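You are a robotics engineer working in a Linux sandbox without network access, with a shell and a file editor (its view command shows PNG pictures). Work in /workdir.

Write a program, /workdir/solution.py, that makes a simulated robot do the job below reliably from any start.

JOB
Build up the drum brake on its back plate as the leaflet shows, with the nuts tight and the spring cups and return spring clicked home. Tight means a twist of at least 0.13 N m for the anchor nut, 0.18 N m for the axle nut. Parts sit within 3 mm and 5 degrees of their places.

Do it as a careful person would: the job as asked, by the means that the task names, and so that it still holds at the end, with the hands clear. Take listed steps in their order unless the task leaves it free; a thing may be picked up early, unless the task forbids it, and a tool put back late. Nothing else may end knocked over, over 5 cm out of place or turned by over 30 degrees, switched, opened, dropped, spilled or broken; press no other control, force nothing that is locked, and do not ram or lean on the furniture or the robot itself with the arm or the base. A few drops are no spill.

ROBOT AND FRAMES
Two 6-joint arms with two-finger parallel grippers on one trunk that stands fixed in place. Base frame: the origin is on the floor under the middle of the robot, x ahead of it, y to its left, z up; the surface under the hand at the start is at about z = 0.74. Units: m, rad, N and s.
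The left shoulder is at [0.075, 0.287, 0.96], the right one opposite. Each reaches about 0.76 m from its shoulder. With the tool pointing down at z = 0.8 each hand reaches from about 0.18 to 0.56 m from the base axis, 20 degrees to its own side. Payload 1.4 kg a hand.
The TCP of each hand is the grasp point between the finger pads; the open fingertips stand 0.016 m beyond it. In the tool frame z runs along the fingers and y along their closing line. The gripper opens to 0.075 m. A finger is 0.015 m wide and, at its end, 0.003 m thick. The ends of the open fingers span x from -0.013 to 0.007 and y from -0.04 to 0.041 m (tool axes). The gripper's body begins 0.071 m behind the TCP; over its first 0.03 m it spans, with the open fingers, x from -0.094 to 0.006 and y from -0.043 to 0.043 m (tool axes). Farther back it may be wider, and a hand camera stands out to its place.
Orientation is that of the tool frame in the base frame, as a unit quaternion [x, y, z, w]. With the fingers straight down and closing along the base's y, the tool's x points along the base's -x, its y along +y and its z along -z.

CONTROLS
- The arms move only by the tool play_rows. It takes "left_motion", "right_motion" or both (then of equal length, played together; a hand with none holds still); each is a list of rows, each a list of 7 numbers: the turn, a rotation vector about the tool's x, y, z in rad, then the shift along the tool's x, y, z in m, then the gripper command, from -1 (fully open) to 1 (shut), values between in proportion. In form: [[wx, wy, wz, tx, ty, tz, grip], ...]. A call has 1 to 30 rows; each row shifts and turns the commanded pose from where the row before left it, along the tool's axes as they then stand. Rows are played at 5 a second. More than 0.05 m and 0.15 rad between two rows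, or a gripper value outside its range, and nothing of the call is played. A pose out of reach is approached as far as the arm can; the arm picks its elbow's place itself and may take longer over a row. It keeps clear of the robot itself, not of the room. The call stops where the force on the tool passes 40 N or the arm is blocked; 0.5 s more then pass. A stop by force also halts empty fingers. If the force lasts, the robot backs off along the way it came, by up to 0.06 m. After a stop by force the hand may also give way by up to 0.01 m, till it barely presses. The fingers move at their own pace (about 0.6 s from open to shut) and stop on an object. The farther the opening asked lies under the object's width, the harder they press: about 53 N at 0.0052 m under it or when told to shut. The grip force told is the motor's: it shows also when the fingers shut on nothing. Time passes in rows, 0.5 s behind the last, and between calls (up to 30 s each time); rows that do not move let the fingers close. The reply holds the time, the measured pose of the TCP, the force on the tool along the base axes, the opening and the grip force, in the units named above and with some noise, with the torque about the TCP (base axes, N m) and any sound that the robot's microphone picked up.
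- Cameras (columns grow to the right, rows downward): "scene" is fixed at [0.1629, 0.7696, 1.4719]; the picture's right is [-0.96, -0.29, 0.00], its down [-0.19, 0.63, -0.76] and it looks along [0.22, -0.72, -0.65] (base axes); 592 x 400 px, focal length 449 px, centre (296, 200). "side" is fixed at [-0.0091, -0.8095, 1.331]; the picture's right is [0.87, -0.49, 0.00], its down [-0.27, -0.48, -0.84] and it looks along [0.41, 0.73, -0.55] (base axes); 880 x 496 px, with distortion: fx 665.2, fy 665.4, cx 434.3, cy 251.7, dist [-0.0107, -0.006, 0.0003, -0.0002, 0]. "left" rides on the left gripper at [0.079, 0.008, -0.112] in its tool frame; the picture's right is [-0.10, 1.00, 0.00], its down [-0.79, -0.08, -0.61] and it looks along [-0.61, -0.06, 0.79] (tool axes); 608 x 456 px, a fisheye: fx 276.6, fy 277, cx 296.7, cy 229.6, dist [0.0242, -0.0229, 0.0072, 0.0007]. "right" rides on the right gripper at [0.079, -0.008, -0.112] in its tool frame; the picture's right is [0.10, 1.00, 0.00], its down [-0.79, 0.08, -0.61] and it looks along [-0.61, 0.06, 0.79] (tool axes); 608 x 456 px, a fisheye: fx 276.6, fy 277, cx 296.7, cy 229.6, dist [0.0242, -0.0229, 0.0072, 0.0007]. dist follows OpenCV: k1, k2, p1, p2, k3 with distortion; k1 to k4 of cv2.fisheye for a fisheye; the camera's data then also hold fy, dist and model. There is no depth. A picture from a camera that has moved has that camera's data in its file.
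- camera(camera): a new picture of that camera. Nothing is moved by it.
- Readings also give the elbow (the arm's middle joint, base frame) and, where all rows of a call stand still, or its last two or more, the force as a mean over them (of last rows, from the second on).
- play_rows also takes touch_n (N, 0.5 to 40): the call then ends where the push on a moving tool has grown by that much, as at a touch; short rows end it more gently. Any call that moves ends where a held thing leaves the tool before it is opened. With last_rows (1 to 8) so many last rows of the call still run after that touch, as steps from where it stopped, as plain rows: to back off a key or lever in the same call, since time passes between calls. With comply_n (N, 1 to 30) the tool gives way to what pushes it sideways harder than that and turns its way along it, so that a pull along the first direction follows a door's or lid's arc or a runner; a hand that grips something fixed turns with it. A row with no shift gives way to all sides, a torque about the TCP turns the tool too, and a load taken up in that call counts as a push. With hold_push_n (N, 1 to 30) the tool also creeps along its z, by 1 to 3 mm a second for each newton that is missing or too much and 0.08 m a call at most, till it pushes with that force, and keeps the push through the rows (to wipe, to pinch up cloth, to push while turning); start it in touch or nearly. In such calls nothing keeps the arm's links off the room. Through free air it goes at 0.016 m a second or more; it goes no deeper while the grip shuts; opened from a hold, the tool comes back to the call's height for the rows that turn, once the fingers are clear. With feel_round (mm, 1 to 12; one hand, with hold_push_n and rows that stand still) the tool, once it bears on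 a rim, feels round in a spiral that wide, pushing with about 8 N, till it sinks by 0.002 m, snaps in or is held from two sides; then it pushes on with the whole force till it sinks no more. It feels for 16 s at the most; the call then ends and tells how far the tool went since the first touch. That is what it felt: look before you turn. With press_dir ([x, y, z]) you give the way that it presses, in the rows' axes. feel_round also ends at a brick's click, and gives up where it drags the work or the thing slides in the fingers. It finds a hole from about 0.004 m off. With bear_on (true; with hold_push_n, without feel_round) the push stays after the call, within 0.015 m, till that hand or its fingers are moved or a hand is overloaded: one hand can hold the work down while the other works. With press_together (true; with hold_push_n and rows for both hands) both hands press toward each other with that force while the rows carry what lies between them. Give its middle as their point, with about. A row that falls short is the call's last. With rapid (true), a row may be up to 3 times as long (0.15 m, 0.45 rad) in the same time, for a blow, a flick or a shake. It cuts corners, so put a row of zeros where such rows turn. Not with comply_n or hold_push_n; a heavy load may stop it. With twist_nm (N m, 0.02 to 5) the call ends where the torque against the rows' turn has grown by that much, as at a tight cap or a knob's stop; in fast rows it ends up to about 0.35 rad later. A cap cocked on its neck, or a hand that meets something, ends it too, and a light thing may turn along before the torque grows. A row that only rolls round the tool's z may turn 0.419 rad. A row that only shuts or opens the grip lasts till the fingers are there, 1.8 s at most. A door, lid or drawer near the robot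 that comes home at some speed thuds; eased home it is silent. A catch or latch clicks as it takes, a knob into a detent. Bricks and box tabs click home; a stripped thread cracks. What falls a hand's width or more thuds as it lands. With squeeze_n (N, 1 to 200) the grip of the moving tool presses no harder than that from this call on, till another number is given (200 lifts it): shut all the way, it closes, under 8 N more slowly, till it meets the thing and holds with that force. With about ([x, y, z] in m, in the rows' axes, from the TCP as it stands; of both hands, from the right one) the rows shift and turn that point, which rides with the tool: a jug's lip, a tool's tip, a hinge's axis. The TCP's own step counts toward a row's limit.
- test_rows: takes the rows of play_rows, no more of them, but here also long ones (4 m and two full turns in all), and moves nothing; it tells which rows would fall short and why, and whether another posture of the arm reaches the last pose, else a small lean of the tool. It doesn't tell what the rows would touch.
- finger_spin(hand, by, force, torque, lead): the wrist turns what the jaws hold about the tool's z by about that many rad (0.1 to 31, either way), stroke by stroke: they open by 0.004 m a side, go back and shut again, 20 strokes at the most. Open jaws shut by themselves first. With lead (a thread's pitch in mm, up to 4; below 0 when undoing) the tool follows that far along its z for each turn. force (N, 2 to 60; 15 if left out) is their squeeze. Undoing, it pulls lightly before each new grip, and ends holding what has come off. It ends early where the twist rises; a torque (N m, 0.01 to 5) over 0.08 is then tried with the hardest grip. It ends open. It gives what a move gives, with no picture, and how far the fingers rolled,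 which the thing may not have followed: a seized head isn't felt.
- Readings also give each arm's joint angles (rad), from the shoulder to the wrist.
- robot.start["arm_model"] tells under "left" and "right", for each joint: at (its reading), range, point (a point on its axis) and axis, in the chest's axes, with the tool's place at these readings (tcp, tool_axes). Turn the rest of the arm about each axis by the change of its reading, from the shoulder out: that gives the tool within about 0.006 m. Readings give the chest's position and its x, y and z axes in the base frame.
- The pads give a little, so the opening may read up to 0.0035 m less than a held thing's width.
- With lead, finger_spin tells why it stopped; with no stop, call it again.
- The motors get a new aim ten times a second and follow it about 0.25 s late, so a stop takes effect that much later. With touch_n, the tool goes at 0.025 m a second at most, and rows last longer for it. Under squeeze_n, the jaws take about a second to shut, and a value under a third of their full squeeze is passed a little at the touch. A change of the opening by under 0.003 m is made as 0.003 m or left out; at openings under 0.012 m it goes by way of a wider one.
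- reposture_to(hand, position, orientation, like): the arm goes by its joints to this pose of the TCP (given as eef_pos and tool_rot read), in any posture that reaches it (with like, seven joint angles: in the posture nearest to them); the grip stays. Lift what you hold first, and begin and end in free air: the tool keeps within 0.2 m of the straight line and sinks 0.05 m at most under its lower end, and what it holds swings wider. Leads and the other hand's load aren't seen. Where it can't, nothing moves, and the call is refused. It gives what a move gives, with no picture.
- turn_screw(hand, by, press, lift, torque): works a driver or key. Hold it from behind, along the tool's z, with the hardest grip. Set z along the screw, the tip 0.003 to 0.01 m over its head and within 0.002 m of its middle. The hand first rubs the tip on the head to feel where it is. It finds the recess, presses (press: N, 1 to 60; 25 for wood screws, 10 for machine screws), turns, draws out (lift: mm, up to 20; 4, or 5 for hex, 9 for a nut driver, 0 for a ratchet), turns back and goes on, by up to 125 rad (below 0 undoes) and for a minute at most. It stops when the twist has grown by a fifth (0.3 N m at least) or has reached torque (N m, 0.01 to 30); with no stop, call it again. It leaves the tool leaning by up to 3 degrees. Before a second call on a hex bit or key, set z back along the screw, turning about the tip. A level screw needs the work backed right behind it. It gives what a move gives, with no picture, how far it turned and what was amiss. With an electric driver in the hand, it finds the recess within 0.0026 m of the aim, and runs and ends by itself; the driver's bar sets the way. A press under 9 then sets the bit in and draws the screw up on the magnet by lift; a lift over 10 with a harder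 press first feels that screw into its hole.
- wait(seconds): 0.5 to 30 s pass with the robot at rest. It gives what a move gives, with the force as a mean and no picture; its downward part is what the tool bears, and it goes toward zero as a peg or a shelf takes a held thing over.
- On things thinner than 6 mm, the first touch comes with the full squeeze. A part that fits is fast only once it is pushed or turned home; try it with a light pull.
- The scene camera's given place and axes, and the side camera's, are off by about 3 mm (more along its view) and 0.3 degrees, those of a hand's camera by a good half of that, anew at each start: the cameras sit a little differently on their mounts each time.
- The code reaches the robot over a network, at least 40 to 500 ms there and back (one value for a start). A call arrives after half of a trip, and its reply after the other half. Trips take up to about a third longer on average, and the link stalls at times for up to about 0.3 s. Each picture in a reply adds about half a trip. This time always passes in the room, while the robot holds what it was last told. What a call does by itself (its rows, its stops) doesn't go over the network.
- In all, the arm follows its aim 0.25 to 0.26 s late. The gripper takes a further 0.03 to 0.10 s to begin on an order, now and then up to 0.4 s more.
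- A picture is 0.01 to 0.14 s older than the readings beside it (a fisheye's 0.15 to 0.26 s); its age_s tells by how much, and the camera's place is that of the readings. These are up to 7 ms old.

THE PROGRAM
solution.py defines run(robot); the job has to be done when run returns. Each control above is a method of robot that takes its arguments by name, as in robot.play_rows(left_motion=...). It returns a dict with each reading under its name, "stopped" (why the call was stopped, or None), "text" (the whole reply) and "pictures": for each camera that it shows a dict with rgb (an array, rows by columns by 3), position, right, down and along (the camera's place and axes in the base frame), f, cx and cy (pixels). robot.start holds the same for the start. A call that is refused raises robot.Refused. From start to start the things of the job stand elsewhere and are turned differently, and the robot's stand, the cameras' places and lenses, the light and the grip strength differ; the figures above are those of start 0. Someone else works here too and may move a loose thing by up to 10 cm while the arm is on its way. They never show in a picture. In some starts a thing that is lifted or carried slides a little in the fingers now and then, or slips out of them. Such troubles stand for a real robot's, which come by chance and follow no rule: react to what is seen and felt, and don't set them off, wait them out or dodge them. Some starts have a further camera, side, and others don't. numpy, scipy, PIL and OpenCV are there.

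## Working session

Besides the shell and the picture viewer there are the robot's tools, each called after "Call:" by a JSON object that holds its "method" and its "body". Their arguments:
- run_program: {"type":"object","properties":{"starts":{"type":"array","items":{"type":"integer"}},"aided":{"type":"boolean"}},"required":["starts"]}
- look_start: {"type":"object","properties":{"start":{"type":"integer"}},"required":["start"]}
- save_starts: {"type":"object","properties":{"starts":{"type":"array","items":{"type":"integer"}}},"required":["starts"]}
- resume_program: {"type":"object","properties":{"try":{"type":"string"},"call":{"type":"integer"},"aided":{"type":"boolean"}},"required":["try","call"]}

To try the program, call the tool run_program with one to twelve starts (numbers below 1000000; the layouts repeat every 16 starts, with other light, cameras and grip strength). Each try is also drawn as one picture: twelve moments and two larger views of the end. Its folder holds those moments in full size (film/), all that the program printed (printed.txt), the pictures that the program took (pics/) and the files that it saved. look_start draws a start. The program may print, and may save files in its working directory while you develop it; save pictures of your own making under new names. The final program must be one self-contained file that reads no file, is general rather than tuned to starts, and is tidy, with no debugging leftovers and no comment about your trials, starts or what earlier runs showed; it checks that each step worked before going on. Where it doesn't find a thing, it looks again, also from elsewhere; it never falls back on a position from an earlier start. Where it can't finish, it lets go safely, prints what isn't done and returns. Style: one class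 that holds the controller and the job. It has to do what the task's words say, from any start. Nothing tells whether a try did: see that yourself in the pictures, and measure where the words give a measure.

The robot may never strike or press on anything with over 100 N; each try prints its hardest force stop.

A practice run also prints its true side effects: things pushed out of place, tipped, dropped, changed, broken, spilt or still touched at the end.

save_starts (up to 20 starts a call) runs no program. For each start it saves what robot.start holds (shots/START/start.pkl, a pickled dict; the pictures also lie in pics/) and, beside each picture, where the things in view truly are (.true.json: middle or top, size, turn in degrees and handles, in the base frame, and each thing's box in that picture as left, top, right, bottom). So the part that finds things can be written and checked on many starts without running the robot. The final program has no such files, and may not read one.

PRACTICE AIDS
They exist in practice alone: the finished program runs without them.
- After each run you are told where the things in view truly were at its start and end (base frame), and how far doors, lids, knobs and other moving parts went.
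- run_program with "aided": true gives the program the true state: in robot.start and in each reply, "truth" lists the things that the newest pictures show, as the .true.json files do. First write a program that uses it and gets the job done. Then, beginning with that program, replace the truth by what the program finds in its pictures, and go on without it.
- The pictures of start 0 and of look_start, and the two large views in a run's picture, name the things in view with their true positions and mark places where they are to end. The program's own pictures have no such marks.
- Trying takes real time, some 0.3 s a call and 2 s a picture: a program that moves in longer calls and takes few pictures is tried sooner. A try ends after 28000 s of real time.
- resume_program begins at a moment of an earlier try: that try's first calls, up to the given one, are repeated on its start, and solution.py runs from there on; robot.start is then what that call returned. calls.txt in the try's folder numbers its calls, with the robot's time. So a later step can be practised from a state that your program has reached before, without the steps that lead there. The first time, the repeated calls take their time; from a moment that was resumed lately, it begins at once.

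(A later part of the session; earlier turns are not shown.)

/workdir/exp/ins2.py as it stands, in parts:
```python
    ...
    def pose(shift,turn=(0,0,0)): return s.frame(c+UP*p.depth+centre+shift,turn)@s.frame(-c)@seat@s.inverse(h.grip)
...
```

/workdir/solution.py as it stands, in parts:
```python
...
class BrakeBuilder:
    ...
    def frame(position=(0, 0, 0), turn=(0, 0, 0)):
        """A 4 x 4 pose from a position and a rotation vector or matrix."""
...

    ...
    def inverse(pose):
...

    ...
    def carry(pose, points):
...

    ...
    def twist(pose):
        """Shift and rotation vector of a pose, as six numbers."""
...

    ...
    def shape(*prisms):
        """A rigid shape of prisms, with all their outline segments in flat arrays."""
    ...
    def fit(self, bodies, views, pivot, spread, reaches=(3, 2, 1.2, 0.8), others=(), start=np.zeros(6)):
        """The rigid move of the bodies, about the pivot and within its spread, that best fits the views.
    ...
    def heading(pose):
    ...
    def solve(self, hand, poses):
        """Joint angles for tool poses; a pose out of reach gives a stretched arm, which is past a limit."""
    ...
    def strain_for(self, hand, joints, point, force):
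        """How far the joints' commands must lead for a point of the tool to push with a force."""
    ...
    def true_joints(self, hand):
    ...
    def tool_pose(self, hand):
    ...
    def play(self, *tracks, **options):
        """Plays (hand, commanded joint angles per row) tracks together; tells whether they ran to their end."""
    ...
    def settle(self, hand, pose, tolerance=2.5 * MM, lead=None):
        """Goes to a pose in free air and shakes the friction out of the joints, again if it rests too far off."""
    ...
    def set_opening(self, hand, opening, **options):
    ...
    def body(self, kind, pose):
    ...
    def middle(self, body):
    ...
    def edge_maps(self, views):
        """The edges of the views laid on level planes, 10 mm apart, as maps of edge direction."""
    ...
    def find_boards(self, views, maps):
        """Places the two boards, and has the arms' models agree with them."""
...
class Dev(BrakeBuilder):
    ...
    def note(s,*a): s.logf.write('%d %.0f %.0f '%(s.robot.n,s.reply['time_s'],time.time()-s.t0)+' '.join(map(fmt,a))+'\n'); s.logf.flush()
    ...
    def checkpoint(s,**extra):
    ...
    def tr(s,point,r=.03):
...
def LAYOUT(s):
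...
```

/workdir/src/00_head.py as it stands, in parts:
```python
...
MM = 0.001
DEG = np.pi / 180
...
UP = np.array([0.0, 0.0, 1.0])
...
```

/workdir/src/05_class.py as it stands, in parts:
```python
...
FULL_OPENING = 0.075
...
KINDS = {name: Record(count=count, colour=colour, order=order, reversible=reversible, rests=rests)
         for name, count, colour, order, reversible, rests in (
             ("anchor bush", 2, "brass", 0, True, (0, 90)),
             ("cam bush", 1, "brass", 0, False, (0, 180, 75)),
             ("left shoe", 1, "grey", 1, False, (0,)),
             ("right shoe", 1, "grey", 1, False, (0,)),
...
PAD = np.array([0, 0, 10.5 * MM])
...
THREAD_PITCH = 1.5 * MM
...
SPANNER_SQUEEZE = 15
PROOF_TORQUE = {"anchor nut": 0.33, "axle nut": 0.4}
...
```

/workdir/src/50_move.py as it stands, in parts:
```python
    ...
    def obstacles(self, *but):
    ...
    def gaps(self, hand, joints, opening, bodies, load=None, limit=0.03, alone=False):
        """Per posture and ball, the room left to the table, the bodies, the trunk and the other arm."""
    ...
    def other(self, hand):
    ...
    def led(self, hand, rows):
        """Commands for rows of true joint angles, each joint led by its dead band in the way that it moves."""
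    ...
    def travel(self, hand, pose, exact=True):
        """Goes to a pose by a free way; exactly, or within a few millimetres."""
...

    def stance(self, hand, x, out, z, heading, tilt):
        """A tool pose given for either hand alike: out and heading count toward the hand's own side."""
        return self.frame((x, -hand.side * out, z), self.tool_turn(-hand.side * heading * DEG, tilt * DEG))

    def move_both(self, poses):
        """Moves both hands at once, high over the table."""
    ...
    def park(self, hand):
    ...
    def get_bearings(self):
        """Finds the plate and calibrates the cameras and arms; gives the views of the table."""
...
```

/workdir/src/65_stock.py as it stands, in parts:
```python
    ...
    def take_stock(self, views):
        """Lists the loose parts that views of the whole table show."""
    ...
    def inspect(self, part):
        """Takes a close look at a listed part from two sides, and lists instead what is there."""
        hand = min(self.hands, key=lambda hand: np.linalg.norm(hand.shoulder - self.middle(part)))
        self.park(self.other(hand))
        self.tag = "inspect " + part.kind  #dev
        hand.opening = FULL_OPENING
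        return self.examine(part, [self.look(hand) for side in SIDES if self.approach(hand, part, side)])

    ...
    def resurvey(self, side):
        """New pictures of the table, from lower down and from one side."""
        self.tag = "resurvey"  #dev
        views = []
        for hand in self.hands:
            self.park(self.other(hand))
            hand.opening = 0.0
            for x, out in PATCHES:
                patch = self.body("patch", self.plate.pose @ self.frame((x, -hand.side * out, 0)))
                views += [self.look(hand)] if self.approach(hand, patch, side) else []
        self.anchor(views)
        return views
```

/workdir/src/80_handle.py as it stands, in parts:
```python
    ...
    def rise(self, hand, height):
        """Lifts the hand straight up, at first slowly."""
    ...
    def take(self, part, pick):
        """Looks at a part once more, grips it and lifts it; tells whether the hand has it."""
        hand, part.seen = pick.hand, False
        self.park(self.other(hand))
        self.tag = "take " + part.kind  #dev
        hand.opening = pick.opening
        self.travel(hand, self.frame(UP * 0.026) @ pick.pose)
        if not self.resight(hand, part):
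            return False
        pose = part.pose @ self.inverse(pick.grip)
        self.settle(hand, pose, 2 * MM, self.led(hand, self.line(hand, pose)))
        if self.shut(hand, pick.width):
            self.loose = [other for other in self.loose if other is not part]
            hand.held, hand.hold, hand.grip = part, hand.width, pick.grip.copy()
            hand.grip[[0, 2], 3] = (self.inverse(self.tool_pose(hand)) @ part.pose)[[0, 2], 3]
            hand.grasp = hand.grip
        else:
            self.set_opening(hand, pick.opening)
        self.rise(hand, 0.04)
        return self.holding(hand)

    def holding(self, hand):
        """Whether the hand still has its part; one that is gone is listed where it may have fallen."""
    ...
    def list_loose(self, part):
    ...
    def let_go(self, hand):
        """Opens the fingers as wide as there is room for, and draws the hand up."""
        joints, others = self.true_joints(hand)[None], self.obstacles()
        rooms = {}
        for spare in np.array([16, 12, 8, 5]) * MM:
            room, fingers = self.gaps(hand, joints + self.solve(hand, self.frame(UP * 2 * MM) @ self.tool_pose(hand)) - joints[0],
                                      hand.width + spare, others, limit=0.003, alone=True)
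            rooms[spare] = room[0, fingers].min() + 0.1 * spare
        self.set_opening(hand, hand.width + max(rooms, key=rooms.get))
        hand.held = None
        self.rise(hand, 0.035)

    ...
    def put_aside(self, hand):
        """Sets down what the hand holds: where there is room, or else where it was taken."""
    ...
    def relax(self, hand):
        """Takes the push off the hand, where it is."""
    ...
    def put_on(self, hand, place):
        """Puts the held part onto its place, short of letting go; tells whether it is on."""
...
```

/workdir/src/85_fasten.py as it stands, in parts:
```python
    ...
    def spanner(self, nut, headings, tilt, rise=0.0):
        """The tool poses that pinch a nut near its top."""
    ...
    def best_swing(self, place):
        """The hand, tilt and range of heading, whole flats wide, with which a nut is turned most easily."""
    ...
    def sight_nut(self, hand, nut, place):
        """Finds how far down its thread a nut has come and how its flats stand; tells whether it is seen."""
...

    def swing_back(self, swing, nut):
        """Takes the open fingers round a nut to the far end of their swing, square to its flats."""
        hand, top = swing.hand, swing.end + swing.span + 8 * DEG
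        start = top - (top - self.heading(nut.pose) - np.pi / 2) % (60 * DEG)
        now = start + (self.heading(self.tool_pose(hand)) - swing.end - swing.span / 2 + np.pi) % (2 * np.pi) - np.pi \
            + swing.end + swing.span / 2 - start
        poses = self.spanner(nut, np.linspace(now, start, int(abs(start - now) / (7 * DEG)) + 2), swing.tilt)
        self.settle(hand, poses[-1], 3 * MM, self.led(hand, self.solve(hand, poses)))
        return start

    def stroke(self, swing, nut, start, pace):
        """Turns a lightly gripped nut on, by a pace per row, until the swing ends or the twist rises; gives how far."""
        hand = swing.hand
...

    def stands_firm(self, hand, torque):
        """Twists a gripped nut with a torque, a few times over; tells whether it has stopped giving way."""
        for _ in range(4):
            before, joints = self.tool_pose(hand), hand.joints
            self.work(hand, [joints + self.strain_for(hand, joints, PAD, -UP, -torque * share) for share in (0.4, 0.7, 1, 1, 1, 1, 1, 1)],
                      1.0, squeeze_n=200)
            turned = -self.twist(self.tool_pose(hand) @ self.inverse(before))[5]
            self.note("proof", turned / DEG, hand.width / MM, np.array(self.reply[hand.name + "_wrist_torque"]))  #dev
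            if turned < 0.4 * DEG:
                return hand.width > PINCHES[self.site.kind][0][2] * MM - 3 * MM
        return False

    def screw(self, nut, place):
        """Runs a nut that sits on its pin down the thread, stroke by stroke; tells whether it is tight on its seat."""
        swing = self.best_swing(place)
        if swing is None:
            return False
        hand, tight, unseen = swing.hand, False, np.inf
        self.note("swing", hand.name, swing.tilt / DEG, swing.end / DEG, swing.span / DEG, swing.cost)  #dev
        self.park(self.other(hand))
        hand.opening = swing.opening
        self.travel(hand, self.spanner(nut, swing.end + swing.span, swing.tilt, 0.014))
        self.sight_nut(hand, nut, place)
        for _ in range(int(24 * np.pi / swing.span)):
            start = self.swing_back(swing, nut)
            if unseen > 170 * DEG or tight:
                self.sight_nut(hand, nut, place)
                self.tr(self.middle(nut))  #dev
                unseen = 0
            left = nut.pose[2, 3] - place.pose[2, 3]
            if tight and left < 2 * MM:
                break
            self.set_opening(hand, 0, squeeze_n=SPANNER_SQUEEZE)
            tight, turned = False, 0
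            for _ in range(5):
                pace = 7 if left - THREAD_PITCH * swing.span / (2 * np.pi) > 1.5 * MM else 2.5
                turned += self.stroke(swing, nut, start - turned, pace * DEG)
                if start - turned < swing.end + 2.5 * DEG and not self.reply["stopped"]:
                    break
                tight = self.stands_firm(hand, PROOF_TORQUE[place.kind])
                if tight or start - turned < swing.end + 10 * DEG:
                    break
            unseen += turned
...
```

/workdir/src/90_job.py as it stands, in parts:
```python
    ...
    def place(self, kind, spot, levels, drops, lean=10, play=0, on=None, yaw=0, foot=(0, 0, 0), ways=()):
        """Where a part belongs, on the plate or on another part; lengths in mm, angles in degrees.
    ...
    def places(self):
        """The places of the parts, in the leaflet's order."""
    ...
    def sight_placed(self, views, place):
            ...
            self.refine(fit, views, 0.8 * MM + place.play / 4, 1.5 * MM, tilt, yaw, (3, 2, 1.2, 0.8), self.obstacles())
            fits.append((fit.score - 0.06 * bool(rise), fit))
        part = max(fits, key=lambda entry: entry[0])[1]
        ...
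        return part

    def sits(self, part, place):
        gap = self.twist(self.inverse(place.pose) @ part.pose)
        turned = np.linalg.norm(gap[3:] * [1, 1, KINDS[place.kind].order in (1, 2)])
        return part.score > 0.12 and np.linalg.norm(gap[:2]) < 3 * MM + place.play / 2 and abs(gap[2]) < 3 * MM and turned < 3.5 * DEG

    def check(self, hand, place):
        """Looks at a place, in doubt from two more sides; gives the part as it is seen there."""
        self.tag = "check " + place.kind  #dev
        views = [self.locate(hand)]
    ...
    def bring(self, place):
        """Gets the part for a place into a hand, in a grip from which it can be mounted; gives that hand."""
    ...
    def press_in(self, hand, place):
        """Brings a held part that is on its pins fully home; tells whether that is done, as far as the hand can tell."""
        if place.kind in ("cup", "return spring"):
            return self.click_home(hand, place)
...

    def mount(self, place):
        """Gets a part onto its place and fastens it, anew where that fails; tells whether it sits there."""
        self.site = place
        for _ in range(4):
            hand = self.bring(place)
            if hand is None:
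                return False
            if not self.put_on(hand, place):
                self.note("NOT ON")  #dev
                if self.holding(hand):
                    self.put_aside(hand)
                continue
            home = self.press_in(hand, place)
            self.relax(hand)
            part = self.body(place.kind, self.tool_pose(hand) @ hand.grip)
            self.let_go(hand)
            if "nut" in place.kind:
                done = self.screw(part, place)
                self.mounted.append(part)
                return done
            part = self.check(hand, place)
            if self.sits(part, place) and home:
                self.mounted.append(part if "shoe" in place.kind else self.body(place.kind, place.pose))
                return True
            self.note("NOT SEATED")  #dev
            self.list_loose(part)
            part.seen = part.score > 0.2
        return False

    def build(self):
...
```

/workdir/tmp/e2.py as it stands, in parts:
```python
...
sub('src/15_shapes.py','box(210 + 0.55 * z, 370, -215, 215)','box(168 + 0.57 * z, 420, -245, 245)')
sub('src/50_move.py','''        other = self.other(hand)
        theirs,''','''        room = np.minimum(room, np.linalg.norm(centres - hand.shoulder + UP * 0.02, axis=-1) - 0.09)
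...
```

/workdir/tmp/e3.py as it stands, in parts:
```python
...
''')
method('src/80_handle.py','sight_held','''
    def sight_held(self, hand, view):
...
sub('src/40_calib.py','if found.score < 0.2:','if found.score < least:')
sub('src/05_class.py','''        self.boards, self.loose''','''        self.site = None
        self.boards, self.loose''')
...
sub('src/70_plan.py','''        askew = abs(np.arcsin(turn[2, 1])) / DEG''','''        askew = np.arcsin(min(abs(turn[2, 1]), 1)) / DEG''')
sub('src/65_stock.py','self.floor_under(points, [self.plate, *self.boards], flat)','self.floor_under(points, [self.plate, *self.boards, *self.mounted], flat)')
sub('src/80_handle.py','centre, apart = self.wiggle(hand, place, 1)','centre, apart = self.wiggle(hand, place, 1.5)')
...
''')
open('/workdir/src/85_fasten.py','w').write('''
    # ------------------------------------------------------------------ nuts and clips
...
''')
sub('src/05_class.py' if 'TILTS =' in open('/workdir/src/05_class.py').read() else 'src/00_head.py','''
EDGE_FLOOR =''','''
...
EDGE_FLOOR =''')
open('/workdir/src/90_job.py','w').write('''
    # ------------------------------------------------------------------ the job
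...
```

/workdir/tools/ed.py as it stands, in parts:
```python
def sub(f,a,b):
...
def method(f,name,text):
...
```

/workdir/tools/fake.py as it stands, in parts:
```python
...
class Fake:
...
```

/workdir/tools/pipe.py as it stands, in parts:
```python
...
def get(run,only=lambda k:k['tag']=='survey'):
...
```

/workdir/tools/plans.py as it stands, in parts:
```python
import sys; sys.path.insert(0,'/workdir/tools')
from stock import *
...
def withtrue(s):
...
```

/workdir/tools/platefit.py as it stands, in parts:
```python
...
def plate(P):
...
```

```bash
cd /workdir; export OMP_NUM_THREADS=1 OPENBLAS_NUM_THREADS=1; cat > tmp/e4.py <<'EOF'
import sys; sys.path.insert(0,'/workdir/tools')
from ed import *
method('src/85_fasten.py','swing_back','''
    def swing_back(self, swing, nut):
        """Takes the open fingers round a nut to the far end of their swing, square to its flats; gives that heading."""
        hand, top = swing.hand, swing.end + swing.span + 8 * DEG
        now, start = swing.end + self.swing_left(swing), top - (top - self.heading(nut.pose) + np.pi / 2) % (60 * DEG)
        poses = self.spanner(nut, np.linspace(now, start, int(abs(start - now) / (7 * DEG)) + 2), swing.tilt)
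        self.settle(hand, poses[-1], 3 * MM, self.led(hand, self.solve(hand, poses)))

    def swing_left(self, swing):
        """How far the hand can still turn before its swing ends."""
        return (self.heading(self.tool_pose(swing.hand)) - swing.end + np.pi / 2) % (2 * np.pi) - np.pi / 2
'''.replace("; gives that heading",""))
method('src/85_fasten.py','stroke','''
    def stroke(self, swing, nut, pace):
        """Turns a lightly gripped nut on, by a pace per row, until the swing ends or the twist rises; tells if it rose."""
        hand, left = swing.hand, self.swing_left(swing)
        headings = swing.end + np.r_[np.linspace(left, 0, int(abs(left) / pace) + 2)[1:], 0]
        joints = self.solve(hand, self.spanner(nut, headings, swing.tilt))
        rows = self.led(hand, joints) + [self.strain_for(hand, row, PAD, -UP * 2) for row in joints]
        ran = self.play((hand, rows), twist_nm=0.15, squeeze_n=SPANNER_SQUEEZE)
        self.note("stroke", pace / DEG, left / DEG, self.swing_left(swing) / DEG, hand.width / MM, (self.carry(self.tool_pose(hand), PAD) - nut.pose[:3, 3]) / MM, np.array(self.reply[hand.name + "_wrist_torque"]), np.array(self.reply[hand.name + "_contact_force"]))  #dev
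        return not ran or self.swing_left(swing) > 2.5 * DEG

    def turn_on(self, swing, nut, place):
        """Grips a nut and turns it through one swing, slowly near its seat; tells whether it has come tight."""
        hand, left, tight = swing.hand, self.swing_left(swing), False
        far = nut.pose[2, 3] - place.pose[2, 3] - THREAD_PITCH * left / (2 * np.pi) > 1.5 * MM
        self.set_opening(hand, 0, squeeze_n=SPANNER_SQUEEZE)
        for _ in range(5):
            if not self.stroke(swing, nut, (7 if far else 2.5) * DEG):
                break
            tight = self.stands_firm(hand, place.kind)
            if tight or self.swing_left(swing) < 10 * DEG:
                break
        sunk = THREAD_PITCH * (left - self.swing_left(swing)) / (2 * np.pi)
        nut.pose = self.frame(nut.pose[:3, 3] - UP * sunk, UP * (self.heading(self.tool_pose(hand)) + np.pi / 2))
        self.relax(hand)
        self.set_opening(hand, swing.opening, squeeze_n=200)
        return tight
''')
sub('src/85_fasten.py','''    def stands_firm(self, hand, torque):
        """Twists a gripped nut with a torque, a few times over; tells whether it has stopped giving way."""
''','''    def stands_firm(self, hand, kind):
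        """Twists a gripped nut with its proof torque, a few times over; tells whether it has stopped giving way."""
        torque = PROOF_TORQUE[kind]
''')
sub('src/85_fasten.py','PINCHES[self.site.kind][0][2]','PINCHES[kind][0][2]')
method('src/85_fasten.py','screw','''
    def screw(self, nut, place):
        """Runs a nut that sits on its pin down the thread, swing by swing; tells whether it is tight on its seat."""
        swing = self.best_swing(place)
        if swing is None:
            return False
        hand, jams, done = swing.hand, 0, False
        self.note("swing", hand.name, swing.tilt / DEG, swing.end / DEG, swing.span / DEG, swing.cost)  #dev
        self.park(self.other(hand))
        self.open_to(hand, swing.opening)
        self.travel(hand, self.spanner(nut, swing.end + swing.span, swing.tilt, 0.014))
        for count in range(int(24 * np.pi / swing.span)):
            if count % round(np.pi / swing.span) == 0:
                self.sight_nut(hand, nut, place)
                self.tr(self.middle(nut))  #dev
            self.swing_back(swing, nut)
            if self.turn_on(swing, nut, place):
                self.sight_nut(hand, nut, place)
                self.tr(self.middle(nut))  #dev
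                done, jams = nut.pose[2, 3] - place.pose[2, 3] < 2 * MM, jams + 1
                if done or jams > 3:
                    break
        self.rise(hand, 0.045)
        return done
''')
sub('src/50_move.py','''    def stance(self''','''    def open_to(self, hand, opening):
        """Has the fingers take an opening with their next move, after rising as far as that needs."""
        for _ in range(3):
            room, fingers = self.gaps(hand, self.true_joints(hand)[None], opening, self.obstacles())
            if opening != hand.opening and room[0, fingers].min() < 5 * MM:
                self.rise(hand, 0.03)
        hand.opening = opening

    def stance(self''')
sub('src/80_handle.py','hand.opening = pick.opening','self.open_to(hand, pick.opening)')
sub('src/80_handle.py','self.rise(hand, 0.035)','self.rise(hand, 0.045)')
sub('src/65_stock.py','hand.opening = FULL_OPENING','self.open_to(hand, FULL_OPENING)')
sub('src/65_stock.py','hand.opening = 0.0','self.open_to(hand, 0.0)')
sub('src/90_job.py','hand.opening = FULL_OPENING','self.open_to(hand, 0.0)')
method('src/90_job.py','sits','''
    def sits(self, part, place):
        """Whether a part is seen in its place; a nut, whether it is on its pin."""
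        gap = self.twist(self.inverse(place.pose) @ part.pose)
        highest = place.levels[0] if "nut" in place.kind else 3 * MM
        turned = np.linalg.norm(gap[3:] * [1, 1, KINDS[place.kind].order in (1, 2)])
        return part.score > 0.12 and np.linalg.norm(gap[:2]) < 3 * MM + place.play / 2 and -3 * MM < gap[2] < highest and turned < 3.5 * DEG
''')
sub('src/90_job.py','fits.append((fit.score - 0.06 * bool(rise), fit))','fits.append((fit.score - 0.06 * (rise > 0 and "nut" not in place.kind), fit))')
method('src/90_job.py','mount','''
    def mount(self, place):
        """Gets a part onto its place and fastens it, anew where that fails; tells whether it sits there."""
        self.site = place
        for _ in range(4):
            hand = self.bring(place)
            if hand is None:
                return False
            on = self.put_on(hand, place)
            home = on and self.press_in(hand, place)
            self.note("PUT", on, home)  #dev
            if self.holding(hand) and not on:
                self.put_aside(hand)
                continue
            left = self.body(place.kind, place.pose) if hand.held else self.loose.pop()
            if np.linalg.norm(self.middle(left) - self.carry(place.pose, left.shape.centre)) < 0.04:
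                self.relax(hand)
                self.let_go(hand)
                part = self.check(hand, place)
                if self.sits(part, place) and (home or place.kind not in CLIPS):
                    done = "nut" not in place.kind or self.screw(part, place)
                    self.mounted.append(part if "shoe" in place.kind or "nut" in place.kind else self.body(place.kind, place.pose))
                    return done
                left = part if part.score > 0.2 else left
            self.note("NOT SEATED")  #dev
            self.list_loose(left)
            left.seen = left.score > 0.2
        return False
''')
sub('src/90_job.py','if place.kind in ("cup", "return spring"):','if place.kind in CLIPS:')
f='src/05_class.py' if 'TILTS =' in open('/workdir/src/05_class.py').read() else 'src/00_head.py'
sub(f,'''
LARGE =''','''
CLIPS = ("cup", "return spring")
LARGE =''')
EOF
python tmp/e4.py; cat > exp/seq2.py <<'EOF'
def patch_fetch(s):
    pass
def experiment(s):
    s.tag='survey'; V=s.get_bearings(); s.find_boards(V,s.edge_maps(V)); s.take_stock(V); V=None; s.checkpoint()
    L=LAYOUT(s); s.note('layout',L,list(s.reply))
    todo={'A':(16,17,18),'B':(0,1,3,4,11,13,15),'C':(0,1,2,5,8,9)}[PLAN[L]]
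    for i,p in enumerate(s.places()):
        if s.reply['time_s']>1400 or time.time()-s.t0>2700: break
        if i not in todo: continue
        s.note('=====',i,p.kind); ok=s.mount(p); s.note('RESULT',i,p.kind,ok); s.checkpoint()
        if not ok: print('failed',i,p.kind)
        if not ok and i in (0,1,3,4,16,17): break
PLAN={0:'B',3:'B',10:'B',11:'B',14:'B',6:'A',4:'A',9:'A',1:'C',5:'C',13:'C',15:'C'}
EOF
python tools/build.py exp/seq2.py; cat > tools/dry.py <<'EOF'
# dry run of the whole job with a kinematic stand-in and no real vision
import sys; sys.path.insert(0,'/workdir/tools')
from fake import *
import plans,time
g={}; exec(open('/workdir/solution.py').read(),g); os.makedirs('/workdir/tmp/fake',exist_ok=True); J=plans.withtrue(sys.argv[1]); os.chdir('/workdir/tmp/fake')
D=g['Dev']
D.sight_plate=lambda *a,**k:None; D.resight=lambda *a:True
def shut(s,h,w,squeeze=0): s.set_opening(h,w); return True
D.shut=shut; D.inspect=lambda s,p:[p]; D.wiggle0=D.wiggle; D.wiggle=lambda s,h,p,f:(s.wiggle0(h,p,f)[0]*[0,0,1],0); D.sits=lambda *a:True
ch=D.click_home; D.click_home=lambda s,h,p:(ch(s,h,p),True)[1]; to=D.turn_on; D.turn_on=lambda s,sw,n,p:(to(s,sw,n,p),s.stands_firm(sw.hand,p.kind),n.pose[2,3]<p.pose[2,3])[2]
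sh=D.sight_held
def sight_held(s,h,v): k=h.grip,h.grasp; sh(s,h,v); h.grip,h.grasp=k
D.sight_held=sight_held; sp=D.sight_placed; D.sight_placed=lambda s,v,p:(sp(s,v,p),s.body(p.kind,s.frame(np.array([0,0,.003*('nut' in p.kind)]))@p.pose))[1]
s=D(Fake(int(sys.argv[1])%16)); s.plate.pose=s.leaflet.pose=J.plate.pose; s.boards=[s.body(b.kind,b.pose) for b in J.boards]
for b in J.loose: s.list_loose(s.body(b.kind,b.pose))
s.move_both([s.stance(h,*g['PARKED']) for h in s.hands])
if os.environ.get('RS'): print(len(s.resurvey(1)),len(s.resurvey(-1)),s.reply['time_s'])
for i,p in enumerate(s.places()):
    s.note('=====',i,p.kind); t=s.reply['time_s']; t0=time.process_time(); ok=s.mount(p); print(p.kind,ok,round(s.reply['time_s']-t),round(time.process_time()-t0),end='; ',flush=True)
EOF
RS=1 python tools/dry.py 35 2>&1 | tail -20; grep -E "swing|stroke" tmp/fake/log.txt | head -20 | cut -c1-150
```

```text
2277 lines
22 22 128.20000000000005
anchor bush True 65 1; anchor bush True 68 1; cam bush True 67 2; left shoe True 78 2; right shoe True 76 2; camshaft True 67 1; roller True 65 1; roller True 61 1; link True 67 1; anchor nut True 252 3; anchor nut True 265 3; steady spring True 65 1; steady spring True 64 1; cup True 80 1; cup True 85 1; return spring True 121 5; hub True 98 3; washer True 60 2; axle nut True 287 2; 342 806 37 swing right 10 -51.7 180 0.595
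347 825 37 stroke 7 157 -1.12 0 [-0.69 -7.39 2.74] [0 0 0] [0 0 0]
358 855 37 stroke 7 179 -1.12 0 [-1.50 -7.98 2.22] [0 0 0] [0 0 0]
371 896 37 stroke 2.5 179 -1.12 0 [-1.51 -7.99 2.22] [0 0 0] [0 0 0]
384 937 37 stroke 2.5 179 -1.12 0 [-1.52 -7.99 2.22] [0 0 0] [0 0 0]
397 979 38 stroke 2.5 179 -1.12 0 [-1.52 -7.99 2.23] [0 0 0] [0 0 0]
430 1062 40 swing right 5 -57.5 180 0.593
437 1090 40 stroke 7 162 -1.13 0 [-3.99 -8.74 7.61] [0 0 0] [0 0 0]
448 1120 40 stroke 7 179 -1.13 0 [-3.99 -8.74 7.61] [0 0 0] [0 0 0]
461 1161 40 stroke 2.5 179 -1.13 0 [-3.99 -8.74 7.62] [0 0 0] [0 0 0]
474 1202 41 stroke 2.5 179 -1.13 0 [-3.99 -8.74 7.63] [0 0 0] [0 0 0]
487 1244 41 stroke 2.5 179 -1.13 0 [-3.98 -8.74 7.63] [0 0 0] [0 0 0]
733 1893 55 swing right 15 -30.4 120 0.797
739 1913 56 stroke 7 75.3 -0.357 0 [-4.06 -0.86 -2.50] [0 0 0] [0 0 0]
749 1940 56 stroke 7 120 -0.357 0 [-4.07 -0.86 -2.50] [0 0 0] [0 0 0]
760 1967 56 stroke 7 120 -0.357 0 [-4.08 -0.87 -2.50] [0 0 0] [0 0 0]
771 2001 56 stroke 2.5 120 -0.357 0 [-4.09 -0.88 -2.50] [0 0 0] [0 0 0]
783 2035 56 stroke 2.5 120 -0.357 0 [-4.11 -0.88 -2.50] [0 0 0] [0 0 0]
794 2069 56 stroke 2.5 120 -0.357 0 [-4.12 -0.89 -2.50] [0 0 0] [0 0 0]
806 2103 56 stroke 2.5 120 -0.357 0 [-4.13 -0.90 -2.50] [0 0 0] [0 0 0]
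```

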